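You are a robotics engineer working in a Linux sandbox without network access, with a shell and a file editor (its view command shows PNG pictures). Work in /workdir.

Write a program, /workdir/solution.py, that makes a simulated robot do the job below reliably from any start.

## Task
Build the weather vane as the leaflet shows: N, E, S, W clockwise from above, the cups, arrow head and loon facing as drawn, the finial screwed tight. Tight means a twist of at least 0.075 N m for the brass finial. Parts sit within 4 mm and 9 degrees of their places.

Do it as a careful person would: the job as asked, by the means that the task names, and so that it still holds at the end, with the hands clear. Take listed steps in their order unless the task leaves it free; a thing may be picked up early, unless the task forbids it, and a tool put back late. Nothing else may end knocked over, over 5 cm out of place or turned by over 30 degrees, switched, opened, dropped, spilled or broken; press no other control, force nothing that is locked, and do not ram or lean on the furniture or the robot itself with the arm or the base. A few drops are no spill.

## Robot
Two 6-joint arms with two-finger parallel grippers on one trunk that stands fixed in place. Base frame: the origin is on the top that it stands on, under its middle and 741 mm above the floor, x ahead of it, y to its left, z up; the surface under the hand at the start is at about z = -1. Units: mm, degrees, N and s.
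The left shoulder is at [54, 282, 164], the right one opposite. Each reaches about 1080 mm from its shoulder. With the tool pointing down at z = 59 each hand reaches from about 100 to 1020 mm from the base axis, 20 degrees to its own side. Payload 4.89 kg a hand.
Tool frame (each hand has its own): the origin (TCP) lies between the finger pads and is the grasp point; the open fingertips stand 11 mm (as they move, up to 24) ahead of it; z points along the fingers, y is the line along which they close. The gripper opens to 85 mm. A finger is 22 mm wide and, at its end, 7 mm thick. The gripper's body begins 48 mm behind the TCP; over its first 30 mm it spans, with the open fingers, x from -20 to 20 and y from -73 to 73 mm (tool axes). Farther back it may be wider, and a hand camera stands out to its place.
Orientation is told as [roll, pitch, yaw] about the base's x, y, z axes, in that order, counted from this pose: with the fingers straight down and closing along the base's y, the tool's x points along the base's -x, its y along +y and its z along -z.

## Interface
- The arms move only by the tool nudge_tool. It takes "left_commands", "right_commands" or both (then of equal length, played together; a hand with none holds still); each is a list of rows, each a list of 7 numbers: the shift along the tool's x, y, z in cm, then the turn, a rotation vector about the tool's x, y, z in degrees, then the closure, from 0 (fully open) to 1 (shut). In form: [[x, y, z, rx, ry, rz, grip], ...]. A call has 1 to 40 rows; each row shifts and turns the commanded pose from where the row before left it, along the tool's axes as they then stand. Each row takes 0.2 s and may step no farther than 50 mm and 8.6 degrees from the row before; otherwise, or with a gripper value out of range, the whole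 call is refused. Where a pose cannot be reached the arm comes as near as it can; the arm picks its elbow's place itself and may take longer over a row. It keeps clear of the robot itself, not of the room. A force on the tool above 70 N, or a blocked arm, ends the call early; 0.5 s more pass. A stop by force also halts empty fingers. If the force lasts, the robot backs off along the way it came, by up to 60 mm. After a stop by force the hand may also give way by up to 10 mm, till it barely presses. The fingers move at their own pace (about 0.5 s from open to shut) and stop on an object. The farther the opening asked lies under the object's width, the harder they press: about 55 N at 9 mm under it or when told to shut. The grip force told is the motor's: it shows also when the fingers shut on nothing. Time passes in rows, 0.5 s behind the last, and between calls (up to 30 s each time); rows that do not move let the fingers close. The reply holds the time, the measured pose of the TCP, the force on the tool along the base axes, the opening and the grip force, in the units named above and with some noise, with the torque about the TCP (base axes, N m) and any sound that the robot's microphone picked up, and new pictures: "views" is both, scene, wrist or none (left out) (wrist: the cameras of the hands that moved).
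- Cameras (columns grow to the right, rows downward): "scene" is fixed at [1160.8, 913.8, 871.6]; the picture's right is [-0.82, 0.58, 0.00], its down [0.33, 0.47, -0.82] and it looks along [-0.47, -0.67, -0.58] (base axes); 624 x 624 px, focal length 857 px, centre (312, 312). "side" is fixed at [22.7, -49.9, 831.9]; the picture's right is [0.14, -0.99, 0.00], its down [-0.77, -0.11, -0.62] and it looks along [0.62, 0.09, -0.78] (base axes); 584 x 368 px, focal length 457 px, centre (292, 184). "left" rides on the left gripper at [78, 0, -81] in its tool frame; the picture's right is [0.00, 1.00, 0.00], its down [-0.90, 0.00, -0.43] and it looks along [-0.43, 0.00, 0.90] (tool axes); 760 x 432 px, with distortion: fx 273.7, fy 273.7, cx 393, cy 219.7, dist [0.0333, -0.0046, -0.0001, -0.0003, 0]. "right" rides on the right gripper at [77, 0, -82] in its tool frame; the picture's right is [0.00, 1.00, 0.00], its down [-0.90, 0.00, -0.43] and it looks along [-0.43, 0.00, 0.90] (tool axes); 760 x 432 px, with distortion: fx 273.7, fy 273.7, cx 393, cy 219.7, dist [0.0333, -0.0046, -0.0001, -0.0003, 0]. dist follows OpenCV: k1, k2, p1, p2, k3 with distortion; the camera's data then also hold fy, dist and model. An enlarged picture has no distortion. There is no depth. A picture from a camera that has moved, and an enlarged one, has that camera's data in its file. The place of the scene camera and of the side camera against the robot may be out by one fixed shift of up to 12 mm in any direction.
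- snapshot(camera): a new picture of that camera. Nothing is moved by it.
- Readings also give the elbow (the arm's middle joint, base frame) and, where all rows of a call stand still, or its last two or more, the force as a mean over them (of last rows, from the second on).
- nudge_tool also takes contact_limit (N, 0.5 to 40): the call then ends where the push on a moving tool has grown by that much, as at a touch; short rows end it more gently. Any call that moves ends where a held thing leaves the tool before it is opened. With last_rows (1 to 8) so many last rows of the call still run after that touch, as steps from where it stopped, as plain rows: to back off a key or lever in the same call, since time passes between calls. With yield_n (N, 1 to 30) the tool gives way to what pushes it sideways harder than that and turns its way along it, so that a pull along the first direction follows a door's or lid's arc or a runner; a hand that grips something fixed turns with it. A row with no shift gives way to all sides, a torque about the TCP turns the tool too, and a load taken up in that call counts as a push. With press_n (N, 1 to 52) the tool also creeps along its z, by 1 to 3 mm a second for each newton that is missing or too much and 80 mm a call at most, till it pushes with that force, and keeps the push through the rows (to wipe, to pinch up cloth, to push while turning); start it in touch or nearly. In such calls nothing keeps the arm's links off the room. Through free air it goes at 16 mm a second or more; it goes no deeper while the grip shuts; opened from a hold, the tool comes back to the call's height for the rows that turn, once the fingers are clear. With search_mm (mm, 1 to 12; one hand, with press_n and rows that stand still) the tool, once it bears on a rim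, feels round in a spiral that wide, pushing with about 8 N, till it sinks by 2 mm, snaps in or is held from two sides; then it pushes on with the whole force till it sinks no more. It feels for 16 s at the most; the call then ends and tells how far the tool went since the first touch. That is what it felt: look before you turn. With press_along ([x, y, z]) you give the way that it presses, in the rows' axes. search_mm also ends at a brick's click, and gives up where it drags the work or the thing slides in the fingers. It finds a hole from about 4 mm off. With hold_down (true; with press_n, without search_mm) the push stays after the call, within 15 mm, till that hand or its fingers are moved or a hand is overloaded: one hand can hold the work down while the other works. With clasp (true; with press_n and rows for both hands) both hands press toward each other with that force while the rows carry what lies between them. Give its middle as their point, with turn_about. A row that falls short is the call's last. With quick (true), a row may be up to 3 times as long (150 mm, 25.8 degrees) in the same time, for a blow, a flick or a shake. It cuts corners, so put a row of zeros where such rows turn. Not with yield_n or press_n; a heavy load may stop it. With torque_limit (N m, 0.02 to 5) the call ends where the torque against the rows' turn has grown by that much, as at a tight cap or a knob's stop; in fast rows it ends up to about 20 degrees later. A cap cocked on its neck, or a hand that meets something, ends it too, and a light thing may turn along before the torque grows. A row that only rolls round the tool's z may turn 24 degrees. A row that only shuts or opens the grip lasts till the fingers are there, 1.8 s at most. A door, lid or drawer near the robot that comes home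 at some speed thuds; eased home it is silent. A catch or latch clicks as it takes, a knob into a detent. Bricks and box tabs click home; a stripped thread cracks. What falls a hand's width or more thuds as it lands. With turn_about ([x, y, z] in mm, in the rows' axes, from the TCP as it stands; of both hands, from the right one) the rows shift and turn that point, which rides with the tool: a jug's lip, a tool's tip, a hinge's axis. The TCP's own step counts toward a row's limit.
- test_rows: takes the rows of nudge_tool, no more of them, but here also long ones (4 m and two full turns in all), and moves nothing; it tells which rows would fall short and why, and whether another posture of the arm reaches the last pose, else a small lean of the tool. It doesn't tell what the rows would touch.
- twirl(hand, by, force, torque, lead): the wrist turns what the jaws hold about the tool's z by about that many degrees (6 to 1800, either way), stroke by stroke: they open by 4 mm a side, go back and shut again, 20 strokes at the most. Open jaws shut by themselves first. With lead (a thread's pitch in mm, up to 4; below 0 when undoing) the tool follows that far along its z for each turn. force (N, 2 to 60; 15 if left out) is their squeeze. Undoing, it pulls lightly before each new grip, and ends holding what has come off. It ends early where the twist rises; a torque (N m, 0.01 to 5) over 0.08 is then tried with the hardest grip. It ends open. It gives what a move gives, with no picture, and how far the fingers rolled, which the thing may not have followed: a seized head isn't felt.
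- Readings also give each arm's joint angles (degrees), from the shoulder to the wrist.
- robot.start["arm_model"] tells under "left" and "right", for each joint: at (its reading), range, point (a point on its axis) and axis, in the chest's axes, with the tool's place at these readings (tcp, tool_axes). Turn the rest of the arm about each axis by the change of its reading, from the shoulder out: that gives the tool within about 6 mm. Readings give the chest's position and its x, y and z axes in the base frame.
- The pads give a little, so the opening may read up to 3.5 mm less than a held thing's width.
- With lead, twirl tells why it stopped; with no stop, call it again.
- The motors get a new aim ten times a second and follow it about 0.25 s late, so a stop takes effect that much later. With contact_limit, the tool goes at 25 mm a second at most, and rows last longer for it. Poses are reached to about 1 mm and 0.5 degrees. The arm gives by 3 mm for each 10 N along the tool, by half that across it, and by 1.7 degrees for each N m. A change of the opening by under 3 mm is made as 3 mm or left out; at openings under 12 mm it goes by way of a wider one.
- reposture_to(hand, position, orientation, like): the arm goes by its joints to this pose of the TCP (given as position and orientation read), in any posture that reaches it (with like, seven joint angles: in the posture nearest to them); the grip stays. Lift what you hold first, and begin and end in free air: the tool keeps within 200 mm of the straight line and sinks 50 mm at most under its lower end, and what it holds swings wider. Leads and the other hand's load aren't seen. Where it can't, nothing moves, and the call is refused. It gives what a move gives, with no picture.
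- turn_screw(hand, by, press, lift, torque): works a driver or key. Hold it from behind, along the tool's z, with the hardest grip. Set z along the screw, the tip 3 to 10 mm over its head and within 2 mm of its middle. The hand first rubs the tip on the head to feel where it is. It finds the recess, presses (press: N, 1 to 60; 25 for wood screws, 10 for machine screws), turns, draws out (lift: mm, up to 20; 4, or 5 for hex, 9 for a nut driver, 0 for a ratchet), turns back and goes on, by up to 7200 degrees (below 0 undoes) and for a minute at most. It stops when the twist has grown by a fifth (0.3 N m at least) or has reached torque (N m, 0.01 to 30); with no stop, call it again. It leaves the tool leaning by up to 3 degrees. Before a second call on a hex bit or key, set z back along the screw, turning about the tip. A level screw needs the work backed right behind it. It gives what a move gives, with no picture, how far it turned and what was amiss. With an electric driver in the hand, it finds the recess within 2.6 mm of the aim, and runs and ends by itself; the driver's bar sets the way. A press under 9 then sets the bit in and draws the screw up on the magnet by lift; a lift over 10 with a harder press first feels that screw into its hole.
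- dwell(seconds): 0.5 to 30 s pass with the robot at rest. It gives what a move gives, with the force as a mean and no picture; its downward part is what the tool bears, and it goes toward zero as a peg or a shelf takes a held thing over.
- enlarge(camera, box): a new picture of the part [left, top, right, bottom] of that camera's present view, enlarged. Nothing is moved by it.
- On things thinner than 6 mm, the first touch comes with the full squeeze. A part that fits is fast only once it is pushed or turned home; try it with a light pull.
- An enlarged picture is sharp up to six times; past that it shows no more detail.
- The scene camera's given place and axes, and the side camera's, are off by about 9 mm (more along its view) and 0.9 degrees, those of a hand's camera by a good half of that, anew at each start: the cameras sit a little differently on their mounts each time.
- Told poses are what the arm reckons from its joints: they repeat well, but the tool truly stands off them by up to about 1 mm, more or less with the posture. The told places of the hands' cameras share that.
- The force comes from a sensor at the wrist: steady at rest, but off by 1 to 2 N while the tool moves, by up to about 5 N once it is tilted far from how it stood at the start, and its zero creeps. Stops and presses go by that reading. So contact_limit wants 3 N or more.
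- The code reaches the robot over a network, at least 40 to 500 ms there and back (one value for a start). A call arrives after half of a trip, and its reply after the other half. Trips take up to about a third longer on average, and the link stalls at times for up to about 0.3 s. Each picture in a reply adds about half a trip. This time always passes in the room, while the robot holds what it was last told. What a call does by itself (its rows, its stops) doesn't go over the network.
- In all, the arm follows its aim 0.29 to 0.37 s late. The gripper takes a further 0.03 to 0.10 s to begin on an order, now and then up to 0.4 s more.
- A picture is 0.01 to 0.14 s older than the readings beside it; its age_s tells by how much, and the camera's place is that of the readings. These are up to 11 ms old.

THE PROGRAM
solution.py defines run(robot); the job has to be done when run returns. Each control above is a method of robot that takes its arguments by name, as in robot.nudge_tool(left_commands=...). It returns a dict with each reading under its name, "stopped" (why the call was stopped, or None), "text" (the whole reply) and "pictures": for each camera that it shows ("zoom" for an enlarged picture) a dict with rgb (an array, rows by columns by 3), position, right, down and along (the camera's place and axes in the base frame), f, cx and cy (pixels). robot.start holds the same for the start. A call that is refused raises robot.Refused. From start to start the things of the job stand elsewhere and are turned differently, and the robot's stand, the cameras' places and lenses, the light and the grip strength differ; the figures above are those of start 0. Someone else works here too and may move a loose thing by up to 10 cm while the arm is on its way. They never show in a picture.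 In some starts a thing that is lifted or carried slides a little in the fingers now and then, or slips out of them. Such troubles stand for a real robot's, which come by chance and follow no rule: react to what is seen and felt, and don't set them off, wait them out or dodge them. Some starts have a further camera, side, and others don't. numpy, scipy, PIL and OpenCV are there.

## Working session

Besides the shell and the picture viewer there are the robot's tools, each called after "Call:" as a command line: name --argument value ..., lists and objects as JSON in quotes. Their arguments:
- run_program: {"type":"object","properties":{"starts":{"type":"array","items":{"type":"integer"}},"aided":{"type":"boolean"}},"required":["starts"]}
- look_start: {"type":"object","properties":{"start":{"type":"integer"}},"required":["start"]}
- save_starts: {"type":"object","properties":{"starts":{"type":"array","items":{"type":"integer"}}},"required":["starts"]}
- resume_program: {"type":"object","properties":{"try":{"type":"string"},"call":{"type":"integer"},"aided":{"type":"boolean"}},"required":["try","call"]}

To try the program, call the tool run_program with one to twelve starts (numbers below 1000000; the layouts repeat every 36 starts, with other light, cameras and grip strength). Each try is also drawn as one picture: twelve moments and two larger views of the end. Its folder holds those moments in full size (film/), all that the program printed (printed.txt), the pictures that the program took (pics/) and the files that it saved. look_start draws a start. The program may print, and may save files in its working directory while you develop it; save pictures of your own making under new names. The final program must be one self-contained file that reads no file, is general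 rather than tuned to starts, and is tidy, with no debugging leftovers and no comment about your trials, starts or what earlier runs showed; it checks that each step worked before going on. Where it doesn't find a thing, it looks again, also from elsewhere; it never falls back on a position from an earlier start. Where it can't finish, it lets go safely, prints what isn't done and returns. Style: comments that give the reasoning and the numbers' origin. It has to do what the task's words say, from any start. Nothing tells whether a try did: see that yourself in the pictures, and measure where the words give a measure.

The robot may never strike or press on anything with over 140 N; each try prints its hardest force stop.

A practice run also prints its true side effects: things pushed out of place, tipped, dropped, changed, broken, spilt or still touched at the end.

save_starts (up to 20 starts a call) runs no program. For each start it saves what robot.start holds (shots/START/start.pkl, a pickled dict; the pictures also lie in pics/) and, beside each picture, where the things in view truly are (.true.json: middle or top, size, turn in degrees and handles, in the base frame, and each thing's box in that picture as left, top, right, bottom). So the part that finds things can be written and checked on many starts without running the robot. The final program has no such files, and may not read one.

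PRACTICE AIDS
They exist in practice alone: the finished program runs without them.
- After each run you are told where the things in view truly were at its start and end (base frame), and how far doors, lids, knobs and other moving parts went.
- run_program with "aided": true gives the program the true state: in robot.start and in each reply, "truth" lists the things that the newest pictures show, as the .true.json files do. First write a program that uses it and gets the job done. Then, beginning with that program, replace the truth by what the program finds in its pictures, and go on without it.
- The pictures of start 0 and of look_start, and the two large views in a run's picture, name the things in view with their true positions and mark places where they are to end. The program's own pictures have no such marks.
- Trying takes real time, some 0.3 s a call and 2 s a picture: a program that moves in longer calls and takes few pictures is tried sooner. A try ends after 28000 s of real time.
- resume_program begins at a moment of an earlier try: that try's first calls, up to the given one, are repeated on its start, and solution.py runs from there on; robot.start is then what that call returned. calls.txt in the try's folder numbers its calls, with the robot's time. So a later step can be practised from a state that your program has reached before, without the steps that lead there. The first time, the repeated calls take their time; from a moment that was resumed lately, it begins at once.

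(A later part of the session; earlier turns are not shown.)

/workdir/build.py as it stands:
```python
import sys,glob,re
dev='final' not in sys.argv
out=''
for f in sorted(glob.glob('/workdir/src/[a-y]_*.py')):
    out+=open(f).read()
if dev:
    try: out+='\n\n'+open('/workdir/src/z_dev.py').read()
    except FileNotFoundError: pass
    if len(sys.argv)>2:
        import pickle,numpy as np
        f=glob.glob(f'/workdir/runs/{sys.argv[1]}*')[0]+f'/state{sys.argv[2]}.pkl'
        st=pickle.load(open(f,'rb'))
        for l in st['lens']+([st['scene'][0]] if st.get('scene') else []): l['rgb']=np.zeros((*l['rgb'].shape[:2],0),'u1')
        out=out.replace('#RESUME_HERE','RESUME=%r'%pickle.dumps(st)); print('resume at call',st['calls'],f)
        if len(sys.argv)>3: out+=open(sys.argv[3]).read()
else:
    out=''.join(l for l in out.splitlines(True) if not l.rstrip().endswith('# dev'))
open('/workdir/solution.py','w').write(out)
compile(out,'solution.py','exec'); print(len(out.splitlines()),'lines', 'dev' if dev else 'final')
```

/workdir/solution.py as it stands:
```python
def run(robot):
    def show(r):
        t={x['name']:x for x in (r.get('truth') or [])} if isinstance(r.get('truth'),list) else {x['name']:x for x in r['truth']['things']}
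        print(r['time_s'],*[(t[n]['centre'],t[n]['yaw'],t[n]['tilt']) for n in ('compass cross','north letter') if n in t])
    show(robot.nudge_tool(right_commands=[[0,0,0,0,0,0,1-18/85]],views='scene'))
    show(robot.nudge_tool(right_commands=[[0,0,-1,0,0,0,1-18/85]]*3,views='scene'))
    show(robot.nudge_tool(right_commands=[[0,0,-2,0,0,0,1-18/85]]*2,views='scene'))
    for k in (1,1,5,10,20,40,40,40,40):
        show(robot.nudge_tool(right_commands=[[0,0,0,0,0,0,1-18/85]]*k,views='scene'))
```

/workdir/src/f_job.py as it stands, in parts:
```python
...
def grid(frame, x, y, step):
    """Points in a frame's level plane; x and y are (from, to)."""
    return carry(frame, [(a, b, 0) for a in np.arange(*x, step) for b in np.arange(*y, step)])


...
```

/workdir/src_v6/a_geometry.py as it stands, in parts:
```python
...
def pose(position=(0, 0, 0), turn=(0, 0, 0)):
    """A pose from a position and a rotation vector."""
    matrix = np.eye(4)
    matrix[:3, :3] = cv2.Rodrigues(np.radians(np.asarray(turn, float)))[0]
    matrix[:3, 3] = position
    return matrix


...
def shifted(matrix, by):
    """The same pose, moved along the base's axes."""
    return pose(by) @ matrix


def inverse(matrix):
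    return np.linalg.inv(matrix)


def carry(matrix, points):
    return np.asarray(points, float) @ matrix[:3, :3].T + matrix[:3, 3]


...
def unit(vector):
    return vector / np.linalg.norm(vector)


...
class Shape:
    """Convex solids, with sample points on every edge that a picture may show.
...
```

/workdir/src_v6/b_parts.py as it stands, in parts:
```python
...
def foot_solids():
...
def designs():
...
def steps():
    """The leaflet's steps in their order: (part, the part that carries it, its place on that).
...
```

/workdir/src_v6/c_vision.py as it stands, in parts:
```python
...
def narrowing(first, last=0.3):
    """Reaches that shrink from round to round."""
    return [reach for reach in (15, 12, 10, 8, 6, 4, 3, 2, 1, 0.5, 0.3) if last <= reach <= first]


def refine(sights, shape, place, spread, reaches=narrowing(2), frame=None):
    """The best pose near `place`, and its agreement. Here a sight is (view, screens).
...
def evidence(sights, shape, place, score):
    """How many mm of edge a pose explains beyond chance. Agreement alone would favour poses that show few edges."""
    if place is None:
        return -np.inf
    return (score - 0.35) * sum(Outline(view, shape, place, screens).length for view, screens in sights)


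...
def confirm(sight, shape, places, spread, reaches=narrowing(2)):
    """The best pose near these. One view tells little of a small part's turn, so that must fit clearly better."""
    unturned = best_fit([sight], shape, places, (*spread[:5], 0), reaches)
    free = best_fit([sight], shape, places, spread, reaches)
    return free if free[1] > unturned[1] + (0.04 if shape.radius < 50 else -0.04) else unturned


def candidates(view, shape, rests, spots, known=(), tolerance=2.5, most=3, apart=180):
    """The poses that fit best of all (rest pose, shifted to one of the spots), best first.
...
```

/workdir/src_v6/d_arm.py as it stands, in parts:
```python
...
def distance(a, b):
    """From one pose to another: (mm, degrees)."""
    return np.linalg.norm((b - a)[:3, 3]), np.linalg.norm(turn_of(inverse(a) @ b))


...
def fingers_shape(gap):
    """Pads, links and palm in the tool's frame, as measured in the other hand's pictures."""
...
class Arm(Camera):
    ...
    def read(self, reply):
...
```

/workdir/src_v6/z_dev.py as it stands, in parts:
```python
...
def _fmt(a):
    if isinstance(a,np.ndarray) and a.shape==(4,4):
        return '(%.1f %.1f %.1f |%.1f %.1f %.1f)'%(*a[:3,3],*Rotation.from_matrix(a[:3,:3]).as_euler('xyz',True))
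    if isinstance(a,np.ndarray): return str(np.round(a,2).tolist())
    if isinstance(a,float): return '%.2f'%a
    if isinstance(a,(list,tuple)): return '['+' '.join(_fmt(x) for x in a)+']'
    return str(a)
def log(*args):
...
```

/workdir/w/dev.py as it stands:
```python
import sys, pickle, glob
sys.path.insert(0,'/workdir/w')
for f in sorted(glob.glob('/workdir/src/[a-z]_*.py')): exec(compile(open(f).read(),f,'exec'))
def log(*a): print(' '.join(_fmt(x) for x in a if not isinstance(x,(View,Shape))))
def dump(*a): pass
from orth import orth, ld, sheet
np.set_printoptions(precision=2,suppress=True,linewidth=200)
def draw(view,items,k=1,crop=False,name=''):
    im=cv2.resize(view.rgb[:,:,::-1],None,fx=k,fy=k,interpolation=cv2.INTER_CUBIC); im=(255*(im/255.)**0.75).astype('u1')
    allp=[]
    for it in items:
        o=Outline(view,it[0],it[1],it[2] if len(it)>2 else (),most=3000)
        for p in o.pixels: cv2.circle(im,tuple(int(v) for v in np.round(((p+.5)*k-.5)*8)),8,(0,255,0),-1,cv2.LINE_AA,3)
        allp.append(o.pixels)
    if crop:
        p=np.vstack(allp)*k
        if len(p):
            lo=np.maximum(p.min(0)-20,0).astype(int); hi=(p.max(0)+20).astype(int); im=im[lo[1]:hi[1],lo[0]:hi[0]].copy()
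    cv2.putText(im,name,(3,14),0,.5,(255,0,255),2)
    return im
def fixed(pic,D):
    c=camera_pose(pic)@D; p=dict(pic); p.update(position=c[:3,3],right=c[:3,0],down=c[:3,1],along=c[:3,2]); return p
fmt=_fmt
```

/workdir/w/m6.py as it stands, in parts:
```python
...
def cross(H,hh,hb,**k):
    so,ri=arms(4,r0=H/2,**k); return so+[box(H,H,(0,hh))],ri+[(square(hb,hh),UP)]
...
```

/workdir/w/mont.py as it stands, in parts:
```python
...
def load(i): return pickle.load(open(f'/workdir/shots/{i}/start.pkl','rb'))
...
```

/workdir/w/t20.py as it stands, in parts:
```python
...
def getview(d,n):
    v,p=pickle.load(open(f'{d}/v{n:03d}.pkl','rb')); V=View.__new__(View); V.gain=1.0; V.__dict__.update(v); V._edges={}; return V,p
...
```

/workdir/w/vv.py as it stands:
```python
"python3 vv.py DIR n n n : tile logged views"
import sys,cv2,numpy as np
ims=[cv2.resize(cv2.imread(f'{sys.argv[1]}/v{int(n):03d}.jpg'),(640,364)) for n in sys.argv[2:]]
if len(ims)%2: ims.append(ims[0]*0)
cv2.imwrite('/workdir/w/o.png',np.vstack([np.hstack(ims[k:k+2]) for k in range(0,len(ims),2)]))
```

```bash
cd /workdir && python3 build.py && cd w && cat > t73.py <<'E'
from t20 import *
import os,time
D={x.name:x for x in designs()}; ST={n:s for n,_,s in steps()}
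def tipped(level,r):
    return [level@pose(r*unit(w+1e-9))@pose(turn=np.cross(UP,w))@pose(-r*unit(w+1e-9)) for w in grid(np.eye(4),(-15,16),(-15,16),2.5) if np.linalg.norm(w)<18]
def eul(F,p,s): c=inverse(F)@p; return '(%4.1f|%5.1f %5.1f %4.1f)'%(c[2,3]-80*s,*Rotation.from_matrix(c[:3,:3]).as_euler('xyz',True))
for run in sys.argv[1:]:
  for d in sorted(glob.glob(f'/workdir/runs/{run}*')):
    if not os.path.exists(d+'/state03.pkl'): continue
    st=pickle.load(open(d+'/state03.pkl','rb')); s=st['scale']; F=st['foot']; print(d[-12:])
    L=open(d+'/log.txt').read().split('\n'); seated=[]; name=None; held=False; new=None; gap=6
    for l in L:
        m=re.match(r'plan (.*) (left|right) tilts',l)
        if m: name,side=m[1],m[2]; held=True
        if name=='sleeve': break
        if name not in list('NESW'): continue
        if l.startswith('  down -1.5'):
            held=False
            if name not in seated: seated.append(name)
        m=re.match(r'  track (\S+) (\S+) .*#(\d+)',l)
        if not m: continue
        V,p=getview(d,int(m[3])); tool=V.told@inverse(st['mount'][side=='left']); scr=[(fingers_shape(6 if held else 18),tool)]
        if m[1]=='foot': F=p[-1]
        scr.append((Shape(foot_solids(),scale=s,step=20),F))
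        if m[1]=='cross':
            t0=time.process_time()
            sh=Shape(D['cross'].solids+[carry(ST[n],x) for n in seated for x in D[n].solids],D['cross'].rims,s)
            lev=F@pose((0,0,80*s)); o=lev[:3,3]
            found=candidates(V,sh,[shifted(q,-o) for q in tipped(lev,14.5*s)],o[None],scr[:1],2,4,4)
            fits=[refine([(V,scr)],sh,q,ON_MAST,narrowing(3)) for _,q in found]
            ev=[evidence([(V,scr)],sh,*f) for f in fits]; k=int(np.argmax(ev)); new=fits[k][0]
            alt=max([(e,f[1]) for e,f in zip(ev,fits) if distance(f[0],new)[1]>2.5],default=(0,0))
            print(' ',name,'held' if held else 'done','old',m[2],eul(F,p[-1],s),'new %.2f'%fits[k][1],eul(F,new,s),'rank',k,'alt %.2f'%alt[1],'%.1fs'%(time.process_time()-t0),m[3])
        elif m[1]==name:
            sh=Shape(D[name].solids,D[name].rims,s); seat=shifted(ST[name],(s-1)*ST[name][:3,3])
            q,sc=confirm((V,scr+[(Shape(D['cross'].solids,scale=s,step=20),new)]),sh,[new@seat],IN_SEAT)
            print('      letter old',m[2],'new %.2f'%sc,_fmt(inverse(new@seat)@q))
E
sed -i 's/^import os,time/import os,time\nfrom dev import _fmt/' t73.py; python3 t73.py 032_start237 032_start240 032_start243 031_start235 031_start234 032_start236
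```

```text
2188 lines dev
032_start237
  N held old 0.88 ( 0.5| -1.4  -0.0 -0.2) new 0.89 ( 0.6| -2.2  -0.1 -0.2) rank 2 alt 0.00 0.3s 33
  N done old 0.81 ( 1.7| -3.9  -1.6  0.3) new 0.92 ( 3.8|-12.1  -0.8 -0.0) rank 1 alt 0.73 0.4s 36
      letter old 0.68 new 0.91 (0.5 -0.2 0.3 |-0.1 -0.6 -0.0)
  E held old 0.88 ( 1.8| -9.5  -2.4 -0.1) new 0.88 ( 1.8| -9.5   0.2 -0.6) rank 2 alt 0.00 0.3s 40
  E done old 0.78 ( 2.2|-10.0  -1.2 -0.1) new 0.94 ( 4.7|-12.3   8.9 -1.4) rank 1 alt 0.68 0.4s 44
      letter old 0.62 new 0.94 (0.2 0.1 0.1 |0.2 -0.4 -0.1)
      letter old 0.30 new 0.88 (-0.4 0.7 -0.1 |-0.0 -0.4 -0.1)
      letter old 0.46 new 0.96 (0.3 0.7 0.3 |0.4 -0.3 -0.0)
      letter old 0.40 new 0.95 (-0.3 -0.3 -0.2 |0.1 -0.4 -0.1)
032_start240
  N held old 0.88 ( 0.3| -0.6   0.2  0.1) new 0.77 ( 0.4| -0.6   0.2  0.1) rank 0 alt 0.72 0.2s 37
  N done old 0.83 ( 1.2| -2.1  -1.5  0.4) new 0.92 ( 2.3|-10.0  -0.8 -0.0) rank 1 alt 0.00 0.4s 40
      letter old 0.54 new 0.87 (0.4 -0.0 0.4 |-0.1 -0.6 -0.0)
      letter old 0.52 new 0.85 (0.6 -0.2 0.3 |-0.2 -0.7 -0.0)
      letter old 0.36 new 0.88 (0.3 -0.3 0.3 |-0.3 -0.3 -0.1)
      letter old 0.36 new 0.88 (0.5 0.1 0.3 |0.2 -0.4 0.0)
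032_start243
  N held old 0.85 ( 0.7| -4.9   0.1  0.1) new 0.80 ( 0.7| -5.1   0.1  0.1) rank 0 alt 0.75 0.3s 33
  N done old 0.93 ( 3.1|-13.4   0.5 -0.1) new 0.92 ( 3.5|-13.8   0.2  0.2) rank 1 alt 0.74 0.4s 36
      letter old 0.92 new 0.92 (0.6 0.2 0.4 |0.2 -0.6 0.1)
  E held old 0.83 ( 3.2|-13.2   0.5  0.0) new 0.82 ( 3.8|-13.1   0.0  0.2) rank 2 alt 0.82 0.3s 40
  E done old 0.83 ( 3.4|-12.0   6.1 -0.9) new 0.81 ( 4.3|-11.7   8.5 -1.4) rank 3 alt 0.00 0.4s 43
      letter old 0.92 new 0.93 (-0.1 0.2 0.0 |0.2 0.1 0.0)
  S held old 0.89 ( 3.9|-11.7   8.8 -1.5) new 0.87 ( 4.2|-11.9   8.4 -1.4) rank 3 alt 0.78 0.4s 47
  S done old 0.92 ( 4.0| -9.1   8.9 -1.2) new 0.87 ( 3.1| -9.3   9.8 -1.3) rank 0 alt 0.76 0.5s 50
      letter old 0.92 new 0.92 (-0.2 -0.1 0.2 |0.1 -0.0 -0.0)
  W held old 0.90 ( 4.0| -8.4   9.2 -1.2) new 0.87 ( 3.3| -8.2  10.0 -1.2) rank 0 alt 0.00 0.5s 54
  W done old 0.79 ( 3.9| -3.6   7.3 -1.1) new 0.83 ( 0.2| -0.5  -0.2 -0.5) rank 0 alt 0.00 0.6s 57
      letter old 0.63 new 0.87 (0.0 -0.3 0.1 |-0.8 0.5 2.5)
      letter old 0.25 new 0.84 (0.2 -0.5 0.1 |-0.6 -1.0 0.0)
      letter old 0.64 new 0.90 (0.2 -0.7 0.2 |-0.9 -0.6 2.9)
      letter old 0.65 new 0.84 (-0.2 -0.3 0.1 |-0.7 0.6 2.6)
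031_start235
  N held old 0.86 ( 0.1| -3.8   0.1  0.0) new 0.83 (-0.0| -0.3   0.0  0.1) rank 0 alt 0.81 0.3s 47
  N done old 0.94 ( 1.8| -9.8  -0.9 -0.1) new 0.91 ( 1.9| -9.9  -1.1  0.1) rank 2 alt 0.73 0.4s 50
      letter old 0.89 new 0.88 (0.3 0.0 0.2 |0.1 -0.4 0.0)
  E held old 0.91 ( 2.0| -9.6  -0.9  0.1) new 0.89 ( 2.5| -9.4  -0.8  0.1) rank 1 alt 0.00 0.4s 54
  E done old 0.81 ( 2.8|-10.7   2.5 -0.4) new 0.90 ( 3.9|-11.4   8.5 -1.0) rank 1 alt 0.70 0.5s 58
      letter old 0.58 new 0.90 (0.1 0.1 -0.0 |-0.0 -0.0 -0.0)
      letter old 0.29 new 0.89 (0.1 0.6 -0.1 |-0.1 -0.4 -0.1)
      letter old 0.81 new 0.95 (-0.8 0.6 -0.1 |0.1 -0.3 -0.0)
  S held old 0.95 ( 3.2|-11.5   8.3 -1.3) new 0.92 ( 3.5|-11.6   8.3 -1.3) rank 1 alt 0.87 0.4s 64
  S done old 0.94 ( 3.2| -8.3   9.7 -1.0) new 0.93 ( 3.4| -7.3  10.3 -1.0) rank 0 alt 0.79 0.5s 67
      letter old 0.94 new 0.94 (-0.3 0.0 -0.0 |0.2 -0.3 -0.1)
  W held old 0.94 ( 3.3| -6.9   9.9 -1.2) new 0.93 ( 3.0| -6.3  10.4 -1.1) rank 0 alt 0.61 0.5s 71
  W done old 0.80 ( 3.2| -2.8   8.8 -0.7) new 0.85 ( 0.4|  0.3   0.6 -0.2) rank 0 alt 0.00 0.6s 74
      letter old 0.67 new 0.87 (-0.8 0.1 -0.2 |0.1 0.9 0.0)
031_start234
  N held old 0.88 ( 0.3| -0.3  -0.0  0.0) new 0.83 ( 0.2| -0.3  -0.0  0.1) rank 1 alt 0.80 0.3s 33
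  N done old 0.80 ( 1.6| -3.0   0.5  0.2) new 0.92 ( 2.8|-12.6   0.5  0.2) rank 1 alt 0.74 0.4s 36
      letter old 0.71 new 0.93 (0.4 0.2 0.2 |0.2 -0.5 0.1)
  E held old 0.91 ( 2.8|-13.5   1.1 -0.1) new 0.85 ( 3.4|-13.3   1.0 -0.2) rank 0 alt 0.82 0.3s 40
  E done old 0.74 ( 3.0|-11.8   2.0 -0.4) new 0.94 ( 4.2|-12.6  11.1 -1.9) rank 0 alt 0.73 0.4s 43
      letter old 0.60 new 0.91 (0.2 0.1 0.0 |0.0 -0.2 -0.0)
      letter old 0.31 new 0.87 (0.1 -0.3 -0.1 |-0.0 -0.3 -0.1)
      letter old 0.74 new 0.92 (0.1 -0.1 -0.0 |-0.1 -0.1 -0.0)
  S held old 0.94 ( 4.0|-12.4  10.9 -1.9) new 0.91 ( 3.4|-12.9  10.2 -1.8) rank 1 alt 0.83 0.4s 49
  S done old 0.94 ( 3.7| -7.9   8.9 -0.9) new 0.91 ( 2.5| -7.8   9.3 -0.9) rank 1 alt 0.78 0.5s 52
      letter old 0.95 new 0.94 (0.1 0.1 0.1 |0.3 -0.4 -0.1)
  W held old 0.94 ( 3.4| -7.4   9.0 -1.0) new 0.92 ( 2.8| -7.7   9.1 -1.0) rank 0 alt 0.75 0.5s 56
  W done old 0.88 ( 3.3| -2.1   2.1  0.1) new 0.92 ( 1.0|  0.2   0.3  0.1) rank 3 alt 0.73 0.6s 59
      letter old 0.82 new 0.86 (-0.4 -0.1 -0.2 |-0.0 0.8 0.0)
032_start236
  N held old 0.88 ( 0.5| -0.7   0.1 -0.2) new 0.79 ( 0.3| -0.7   0.1 -0.2) rank 1 alt 0.77 0.3s 35
  N done old 0.94 ( 0.3| -0.4   0.1 -0.2) new 0.90 ( 0.2| -0.2   0.1 -0.2) rank 0 alt 0.76 0.4s 38
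      letter old 0.91 new 0.91 (0.2 -0.0 0.2 |-0.0 -0.6 0.0)
  E held old 0.90 ( 0.5|  0.2   0.9 -0.0) new 0.89 ( 0.1|  0.1   0.3 -0.1) rank 0 alt 0.76 0.4s 42
  E done old 0.90 ( 0.4| -0.1   0.5 -0.1) new 0.90 ( 0.3|  0.0   0.3 -0.2) rank 0 alt 0.69 0.4s 45
      letter old 0.94 new 0.94 (0.1 -0.0 0.0 |-0.1 -0.6 -0.0)
  S held old 0.89 ( 0.6|  0.3   0.0 -0.1) new 0.84 ( 0.2|  0.5   0.2 -0.1) rank 0 alt 0.73 0.4s 49
  S done old 0.93 ( 0.4|  0.5  -0.1 -0.2) new 0.92 ( 0.2|  0.2  -0.1 -0.3) rank 1 alt 0.75 0.6s 52
      letter old 0.94 new 0.94 (0.2 -0.0 0.2 |-0.1 -0.1 -0.0)
  W held old 0.87 ( 0.4|  0.1  -0.4  0.0) new 0.79 ( 0.6|  0.3  -0.6  0.1) rank 1 alt 0.66 0.5s 56
  W done old 0.96 ( 0.6|  0.1   0.1  0.0) new 0.91 ( 0.4| -0.1  -0.3 -0.1) rank 0 alt 0.79 0.6s 59
      letter old 0.93 new 0.92 (0.3 -0.1 0.1 |-0.1 -0.5 0.0)
```

```bash
cd /workdir && grep -n -B22 -A8 'fell short' runs/032_start239/log.txt | cut -c1-165; echo ======; grep -n 'track foot\|!!' runs/032_start242/log.txt | cut -c1-120 | head -30; echo =====; grep -B13 -A12 'cross caught' runs/032_start245/log.txt | cut -c1-130
```

```text
140-  identify S [0.85] (-381.1 -77.9 14.2 |0.0 -0.1 -0.1) #68
141-plan S right tilts 0.07 0.21 cam 0.00 width 5.93 pinch [0.0, 0.0, 11.31]
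142-  close 0.91 (0.3 0.7 0.0 |-0.0 0.0 0.0) #69
143-  shut 6.00 5.93 (-0.0 0.2 0.0 |-0.0 -0.2 -0.2) [1.2, 0.9, 0.3]
144-   stop: stopped in row 7 (right hand): the held thing left the tool; the comma
145-!! the right arm was stopped: stopped in row 7 (right hand): the held thing left the tool; the commanded pose is now the measured one
146-== call 331 t 731.30 cpu 159.44 wall 1368.63
147-!! lost at (-289.2 -68.3 76.9 |-0.2 0.0 24.6)
148-  seek [[-310.0, -75.0]] #70
149-  identify S [0.00 0.00 0.83] (-303.4 -69.8 15.9 |-174.4 -85.0 -176.8) #71
150-  identify S [0.00 0.00 0.83] (-303.4 -69.8 15.9 |-174.4 -85.0 -176.8) #72
151-plan S right tilts 49.99 44.88 cam -0.77 width 5.93 pinch [-0.0, 0.0, 17.81]
152-  close 0.95 (0.0 -0.1 0.3 |0.0 0.0 0.0) #73
153-  shut 6.00 5.93 (0.1 0.0 -0.3 |0.1 -0.1 -0.0) [1.7, 2.5, 1.7]
154-  track foot 0.92 (-0.4 1.0 0.0 |-0.0 0.0 -0.1) #74
155-  track cross 0.88 (-0.4 -0.2 -0.0 |1.6 -0.0 0.1) #75
156-  held 0.52 (-0.3 0.2 -0.1 |-0.0 0.0 -0.4) 6.00 #76
157-  side 0.61 0.80 #77
158-  free 0.66 0.91 (-2.2 -1.5 1.6 |-0.7 0.0 1.6) !! slid #78
159-  free 0.91 0.93 (-2.1 -1.5 1.7 |-0.7 -0.3 1.6)
160-  down 6.35 (0.2 -0.7 6.5 |-0.0 -0.2 0.3) [1.2, -0.1, -0.6] 6.00
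161-  down -1.50 (0.2 -0.4 -1.3 |-0.0 -0.1 0.3) [1.9, -0.4, 0.0] 6.00
162:!! the right arm fell short
163-== call 369 t 823.70 cpu 192.87 wall 1535.93
164-  track cross 0.91 (-0.1 0.3 -0.2 |0.3 -0.2 0.1) #79
165-  track S 0.82 (-1.6 0.3 -0.0 |-0.3 1.3 -0.0) #80
166-== call 373 t 829.00 cpu 193.31 wall 1542.09
167-plan W right tilts 0.22 1.83 cam -0.00 width 5.93 pinch [0.0, 0.0, 11.31]
168-  close 0.91 (0.2 0.2 0.0 |-0.0 -0.0 -0.0) #81
169-  shut 6.00 5.93 (0.1 -0.4 0.4 |-0.1 0.1 -0.1) [0.0, 1.1, 0.0]
170-  track foot 0.96 (0.1 -0.8 0.0 |-0.0 0.0 0.1) #82
======
37:!! the right arm was stopped: stopped in row 4 (right hand): the held thing left the tool; the commanded pose is now 
39:!! lost at (-242.7 -120.3 87.1 |-0.0 0.2 6.3)
46:  track foot 0.89 (0.0 0.1 0.0 |0.0 -0.0 0.1) #21
62:  track foot 0.89 (-0.5 -0.0 0.0 |-0.0 0.0 0.0) #26
76:  track foot 0.93 (0.5 0.3 0.0 |-0.0 0.0 -0.3) #31
90:  track foot 0.89 (-0.0 0.2 -0.0 |-0.0 -0.0 0.1) #36
104:  track foot 0.91 (0.3 -0.5 -0.0 |-0.0 -0.0 -0.1) #43
118:  track foot 0.94 (0.2 0.1 0.0 |-0.0 0.0 0.0) #50
132:  track foot 0.89 (-0.6 -0.4 0.0 |0.0 -0.0 0.1) #57
146:  track foot 0.91 (-0.2 0.2 0.0 |-0.0 0.0 0.1) #64
163:  track foot 0.93 (0.6 0.2 0.0 |-0.0 -0.0 0.0) #70
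176:  track foot 0.92 (-0.2 0.2 -0.0 |-0.0 0.0 0.0) #75
190:  track foot 0.92 (0.1 -0.5 -0.0 |0.0 0.0 -0.0) #82
204:  track foot 0.93 (0.2 0.4 -0.0 |-0.0 -0.0 -0.0) #89
218:!! sound heard thud
220:!! the left arm was stopped: stopped in row 7 (left hand): the held thing left the tool; the commanded pose is now t
222:!! lost at (124.1 -42.9 157.9 |-0.3 0.1 15.0)
243:  track foot 0.77 (-17.1 3.7 0.0 |0.0 -0.0 2.9) #108
271:  track foot 0.93 (0.0 -0.1 -0.0 |-0.0 -0.0 -0.0) #127
284:  track foot 0.93 (0.2 -0.3 -0.0 |0.0 0.0 0.0) #132
297:  track foot 0.92 (-0.5 0.2 -0.0 |-0.0 0.0 0.0) #137
311:  track foot 0.93 (0.1 -0.2 -0.0 |-0.0 0.0 -0.0) #144
329:  track foot 0.92 (0.0 -0.1 -0.0 |-0.0 0.0 -0.0) #152
=====
  close 0.92 (-0.2 -0.5 0.0 |0.0 -0.0 0.1) #26
  shut 42.00 41.87 (-0.5 -0.3 0.2 |0.3 -0.1 -0.2) [-0.9, 0.5, 2.4]
  track foot 0.83 (-0.0 -0.3 0.0 |0.0 0.0 -0.0) #27
  held 0.68 (-0.1 0.7 -0.1 |-0.2 0.1 3.0) 42.00 #28
  side 0.67 0.59 #29
  free 0.63 0.91 (-1.2 -0.3 -0.6 |-3.0 0.2 3.0) !! slid #30
  free 0.91 0.91 (-1.2 -0.3 -0.6 |-3.0 0.1 3.0)
  down 135.72 (0.2 -0.1 135.5 |-0.1 -0.0 0.0) [-1.7, 2.3, -1.9] 42.00
  down 5 (0.7 0.3 7.1 |0.1 -0.3 0.1) [-4.4, 3.2, 3.0] 41.70
   stop: touch
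  down -1.50 (1.2 0.5 5.9 |0.0 -0.2 0.0) [-3.6, 2.9, 0.3] 41.70
   stop: touch
  down -1.50 (1.2 0.5 5.9 |-0.0 -0.1 0.0) [-3.6, 2.9, 0.6] 41.70
!! the cross caught 6 mm over its place
== call 191 t 374.10 cpu 113.17 wall 869.41
  track foot 0.92 (-0.9 -0.7 0.0 |0.0 0.0 -0.2) #31
  held 0.48 (-0.2 0.6 -0.1 |-0.0 -0.1 0.7) 41.70 #32
  side 0.65 0.47 #33
  free 0.47 0.92 (-1.1 -0.3 -1.8 |-3.5 0.0 2.4) !! slid #34
  free 0.92 0.92 (-1.1 -0.3 -1.8 |-3.5 -0.1 2.4)
  down 135.72 (0.5 -0.3 135.6 |0.0 0.1 -0.1) [-1.8, 1.5, -1.6] 41.70
  down 5 (0.2 -0.3 5.9 |-0.0 0.0 -0.1) [-1.3, 2.3, -1.4] 41.70
  down -1.50 (-0.3 0.1 0.1 |0.2 0.1 -0.1) [-2.1, 1.4, 4.1] 41.70
  track cross 0.92 (-0.3 0.2 0.9 |0.2 0.2 -0.1) #35
== call 210 t 411.20 cpu 115.83 wall 927.12
plan N right tilts 0.17 0.29 cam 0.00 width 5.56 pinch [0.0, 0.0, 11.3]
```

```bash
cd /workdir && sed -n 212,275p runs/032_start242/log.txt | cut -c1-165; echo; sed -n 56,90p runs/031_start232/log.txt | cut -c1-130;  sed -n 116,140p runs/032_start239/log.txt | cut -c1-130; sed -n 360,370p runs/032_start239/calls.txt
```

```text
  track rotor 0.98 (0.3 0.3 0.1 |-0.1 -0.0 -0.4) #93
  track cup 0.94 (0.5 -0.1 -0.2 |-0.2 0.0 0.4) #94
== call 513 t 847.20 cpu 207.24 wall 1628.71
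plan small ball left tilts 0.00 0.02 cam 0.00 width 31.90 pinch [-0.0, 0.0, 14.33]
  close 0.94 (0.3 -0.4 -0.0 |0.0 0.0 -0.0) #95
  shut 30.80 31.90 (-0.5 0.3 -0.2 |-0.1 0.1 -0.2) [0.8, -0.3, 0.8]
!! sound heard thud
   stop: stopped in row 7 (left hand): the held thing left the tool; the comman
!! the left arm was stopped: stopped in row 7 (left hand): the held thing left the tool; the commanded pose is now the measured one
== call 526 t 867.80 cpu 209.50 wall 1651.43
!! lost at (124.1 -42.9 157.9 |-0.3 0.1 15.0)
  seek [] #96
  seek [[81.0, -21.0]] #97
  identify small ball [0.84] (81.0 -26.3 1.7 |-0.1 -4.6 -83.8) #98
  identify small ball [0.84] (81.0 -26.3 1.7 |-0.1 -4.6 -83.8) #99
  identify small ball [0.84 0.96] (93.6 -27.6 16.2 |-97.7 2.6 79.2) #100
  identify small ball [0.84 0.96] (93.6 -27.6 16.2 |-97.7 2.6 79.2) #101
plan small ball left
plan small ball left
plan small ball left
plan small ball left
plan small ball left
push small ball [86.49, 14.41] 30 270
  seek [[85.0, 4.0]] #102
  identify small ball [0.85] (86.8 8.1 2.2 |6.5 2.1 -86.2) #103
  identify small ball [0.85] (86.8 8.1 2.2 |6.5 2.1 -86.2) #104
  identify small ball [0.85 0.97] (97.9 4.7 16.7 |-97.8 10.2 75.9) #105
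  identify small ball [0.85 0.97] (97.9 4.7 16.7 |-97.8 10.2 75.9) #106
plan small ball left tilts 42.37 39.99 cam -0.67 width 31.90 pinch [-0.0, 0.0, 16.83]
  close 0.96 (-0.0 0.1 0.2 |-0.0 -0.0 0.0) #107
  shut 29.20 31.90 (-0.1 0.5 -0.2 |-0.4 0.4 -0.3) [0.8, -0.5, -0.7]
  track foot 0.77 (-17.1 3.7 0.0 |0.0 -0.0 2.9) #108
  held 0.98 (-0.0 0.6 -0.1 |-0.0 0.3 -0.0) 29.20 #109
  side 0.25 0.89 #110
  free 0.93 0.94 (-0.6 0.6 0.6 |-0.0 0.3 -0.0)
  free 0.93 0.93 (-0.5 0.6 1.0 |-0.1 2.0 0.1)
  down 60.79 (-0.4 0.8 61.3 |0.4 -0.1 0.1) [1.0, -1.3, 0.8] 29.20
  down 5 (-0.0 0.6 5.0 |0.2 -0.2 0.0) [3.8, 0.9, 1.8] 29.20
   stop: touch
  down -1.50 (-0.2 0.6 1.6 |0.3 -0.0 0.0) [2.0, -0.6, 0.4] 29.20
  track small ball 0.98 (-0.1 0.1 0.2 |-0.3 -0.2 0.0) #111
  track cross 0.83 (-0.1 -0.1 0.1 |0.4 0.2 -0.8) #112
  track N 0.96 (-0.3 -0.1 0.0 |0.3 0.1 -0.0) #113
  track cross 0.84 (-0.4 0.0 0.1 |0.0 -2.4 -0.4) #114
  track E 0.92 (2.5 1.2 -0.5 |-0.2 3.5 0.5) #115
  track cross 0.89 (0.4 -0.0 -0.4 |-0.3 1.7 0.6) #116
  track S 0.93 (0.2 0.4 -0.1 |0.3 -0.0 0.0) #117
  track cross 0.90 (-0.3 -0.3 -0.1 |0.0 0.2 -0.1) #118
  track W 0.94 (0.2 -0.0 0.2 |-0.2 0.1 0.1) #119
  track rotor 0.92 (0.5 -0.5 -0.1 |0.8 0.4 -0.3) #120
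  track cup 0.87 (-1.2 0.3 0.2 |-1.1 0.4 0.3) #121
  track rotor 0.92 (0.3 -0.1 0.0 |-0.1 -0.3 -0.1) #122
  track cup 0.97 (1.1 0.5 0.1 |1.0 -1.0 -0.0) #123
  track rotor 0.92 (-0.8 0.3 -0.2 |-0.4 -0.4 -0.1) #124
  track cup 0.97 (-0.4 0.2 0.2 |-0.3 -0.0 0.1) #125
== call 610 t 1079.50 cpu 329.46 wall 2138.78
plan ring left tilts 1.30 0.00 cam -0.01 width 21.93 pinch [-0.0, 0.0, 21.06]
  close 0.98 (0.2 0.0 -0.0 |-0.0 0.0 0.0) #126
  shut 22.00 21.93 (0.4 -0.6 -0.1 |-0.2 0.1 0.3) [0.1, 0.4, 0.4]
  track foot 0.93 (0.0 -0.1 -0.0 |-0.0 -0.0 -0.0) #127
  held 0.96 (0.1 -0.5 0.4 |0.1 0.0 -0.0) 22.00 #128
  side 0.33 0.94 #129
  free 0.95 0.95 (0.0 -0.5 0.5 |0.8 0.0 0.2)
  free 0.95 0.95 (0.0 -0.5 0.5 |0.8 -0.1 0.2)

  free 0.97 0.96 (-0.9 0.3 -0.2 |-0.1 0.7 -0.5)
  down 172.08 (0.5 -0.0 172.4 |-0.0 -0.0 -0.2) [-0.4, 0.2, 0.4] 41.20
  down 5 (-1.0 0.5 7.2 |-0.1 -0.1 -0.3) [1.3, 2.8, 2.8] 41.20
  down -1.50 (-1.5 0.7 0.4 |0.0 0.0 -0.3) [-1.6, 0.0, 6.7] 41.20
  track large ball 0.93 (-1.3 0.4 0.3 |0.1 -0.1 -0.0) #26
== call 179 t 357.30 cpu 119.67 wall 778.12
plan cross right tilts 50.00 50.00 cam 0.77 width 42.14 pinch [-7.0, 0.0, 17.6]
  close 0.93 (0.8 -0.4 0.0 |0.0 -0.0 0.1) #27
  shut 42.50 42.14 (0.2 0.9 -0.2 |0.1 0.3 -0.3) [-1.2, -0.3, 1.0]
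  track foot 0.91 (-1.0 0.3 0.0 |0.0 0.0 -0.0) #28
  held 0.62 (-0.3 1.3 -0.1 |-0.3 -0.1 1.1) 42.00 #29
  side 0.68 0.68 #30
  free 0.65 0.92 (-0.7 0.9 -0.4 |-2.5 -0.0 2.3) !! slid #31
  free 0.92 0.92 (-0.8 0.9 -0.4 |-2.6 0.2 2.3)
  down 136.65 (0.5 0.1 136.7 |-0.2 -0.2 -0.1) [0.0, -0.1, -0.1] 42.00
  down 5 (0.8 0.1 6.7 |0.2 -0.3 0.0) [-4.2, -1.9, 5.9] 42.00
   stop: touch
  down -1.50 (0.8 -0.2 6.2 |-0.1 -0.2 -0.0) [0.1, -0.1, 1.6] 42.00
   stop: touch
  down -1.50 (0.8 -0.3 6.2 |-0.1 -0.2 -0.0) [0.0, 0.0, 1.4] 42.00
!! the cross caught 6 mm over its place
== call 202 t 392.40 cpu 123.63 wall 825.27
  track foot 0.84 (0.0 -1.1 0.0 |0.0 0.0 -0.0) #32
  held 0.85 (-0.4 0.5 -0.4 |-0.2 0.1 3.7) 42.00 #33
  side 0.68 0.79 #34
  free 0.82 0.83 (-0.5 0.2 -0.6 |-0.8 0.1 4.2)
  free 0.82 0.91 (-0.6 0.2 -0.7 |-3.1 3.2 1.6) !! slid #35
  down 136.65 (0.1 0.3 136.5 |0.0 -0.2 0.2) [-0.5, 0.0, 0.0] 42.00
  down 5 (-0.1 0.1 6.2 |-0.1 -0.1 0.1) [-1.5, 2.7, 4.1] 42.00
   stop: touch
  down -1.50 (-0.8 -0.2 -0.0 |-0.0 0.2 0.1) [-0.4, -0.1, 0.6] 42.00
  track cross 0.94 (-0.8 -0.4 0.7 |0.2 -0.1 -0.2) #36
== call 221 t 426.50 cpu 126.21 wall 876.85
plan N right tilts 0.04 0.24 cam 0.00 width 5.59 pinch [0.0, 0.0, 11.3]
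  close 0.90 (0.0 -0.7 0.0 |0.0 -0.0 0.0) #37
  track foot 0.94 (0.1 -0.3 -0.0 |-0.0 -0.0 0.1) #52
  track cross 0.92 (0.1 -0.1 0.2 |-1.0 -0.0 -0.1) #53
  held 0.65 (-0.5 -0.3 -0.2 |0.5 -0.6 0.9) 6.00 #54
  side 0.82 0.89 #55
  free 0.77 0.85 (-0.5 -0.0 0.1 |1.0 -0.6 0.2) !! slid #56
  free 0.85 0.86 (-0.9 0.1 0.0 |1.2 0.2 -0.3)
!! the S has slid too far in the fingers
== call 281 t 616.50 cpu 142.04 wall 1221.24
  held 0.78 (-0.4 0.5 -0.5 |0.3 -0.0 -0.5) 6.00 #57
  side 0.90 0.50 #58
  free 0.64 0.64 (-5.9 -1.0 6.7 |-0.7 0.0 2.0)
  free 0.64 0.64 (-4.6 -0.1 0.0 |-2.3 1.5 -3.2)
  down 6.50 (-0.1 0.1 6.6 |0.1 0.1 -0.1) [1.1, 1.8, 0.5] 6.00
  down -1.50 (0.0 0.2 0.7 |0.2 0.1 -0.1) [0.8, 2.4, 5.3] 6.00
  track sleeve 0.11 (0.7 -0.8 0.0 |0.0 0.0 -0.0) #59
  track sleeve 0.06 (3.9 -3.1 0.0 |0.0 -0.0 0.0) #60
  track sleeve 0.10 (-1.1 -0.7 -0.0 |0.0 -0.0 -0.0) #61
  track sleeve 0.03 (0.7 0.3 -0.0 |-0.0 0.0 -0.0) #62
!! gone sleeve
  seek [[-236.0, -63.0]] #63
  identify sleeve [0.00 0.00 0.97 0.00] (-212.2 -51.6 9.9 |88.5 -81.9 -66.0) #64
  identify sleeve [0.00 0.00 0.97 0.00] (-212.2 -51.6 9.9 |88.5 -81.9 -66.0) #65
  seek [[-356.0, -65.0]] #66
  identify S [0.85] (-381.1 -77.9 14.2 |0.0 -0.1 -0.1) #67
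  identify S [0.85] (-381.1 -77.9 14.2 |0.0 -0.1 -0.1) #68
360 808.3 s nudge_tool
361 809.5 s nudge_tool
362 810.9 s nudge_tool
363 812.2 s nudge_tool
364 813.5 s nudge_tool
365 816.5 s nudge_tool
366 818.9 s nudge_tool
367 820.4 s nudge_tool
368 822.4 s nudge_tool
369 823.7 s nudge_tool
370 827.6 s dwell
```

```bash
cd /workdir && sed -n 102,116p runs/032_start239/log.txt | cut -c1-150; grep -n "found sleeve" runs/032_start239/log.txt; ls runs/032_start239/film; cd w; python3 vv.py ../runs/032_start239 50 54 55 57 58 59 && cp o.png o1.png && python3 vv.py ../runs/032_start242 97 100 102 105 107 108
```

```text
  track cross 0.91 (-0.0 -0.3 0.2 |-0.1 -0.5 -0.1) #43
  track E 0.91 (0.4 0.3 0.1 |0.3 -0.1 0.1) #44
== call 254 t 559.40 cpu 132.65 wall 1105.09
plan S right tilts 0.10 0.31 cam -0.00 width 5.93 pinch [-0.0, 0.0, 11.31]
  close 0.91 (0.5 0.3 -0.0 |-0.0 0.0 -0.0) #45
  shut 6.00 5.93 (0.3 -0.3 -0.2 |-0.1 0.1 -0.2) [0.7, 1.2, 0.8]
  track foot 0.92 (-0.1 -0.7 0.0 |0.0 0.0 0.0) #46
  track cross 0.86 (0.1 0.3 -0.3 |1.1 -0.0 0.0) #47
  held 0.68 (0.4 -0.8 0.3 |-0.1 0.1 0.5) 6.00 #48
  side 0.44 0.49 #49
  free 0.59 0.64 (-1.3 -0.1 21.4 |-1.8 0.1 2.4) !! slid #50
  free 0.64 0.86 (-2.2 0.2 25.2 |-1.6 -16.0 0.4) !! slid #51
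!! the S has slid too far in the fingers
== call 271 t 594.00 cpu 137.41 wall 1158.32
  track foot 0.94 (0.1 -0.3 -0.0 |-0.0 -0.0 0.1) #52
12:found sleeve 0.99 (-267.1 -73.9 -0.0 |0.0 -0.0 -91.8)
00_0s.png
01_43s.png
02_100s.png
03_206s.png
04_311s.png
05_432s.png
06_673s.png
07_960s.png
08_1190s.png
09_1388s.png
10_1710s.png
11_1970s.png
```

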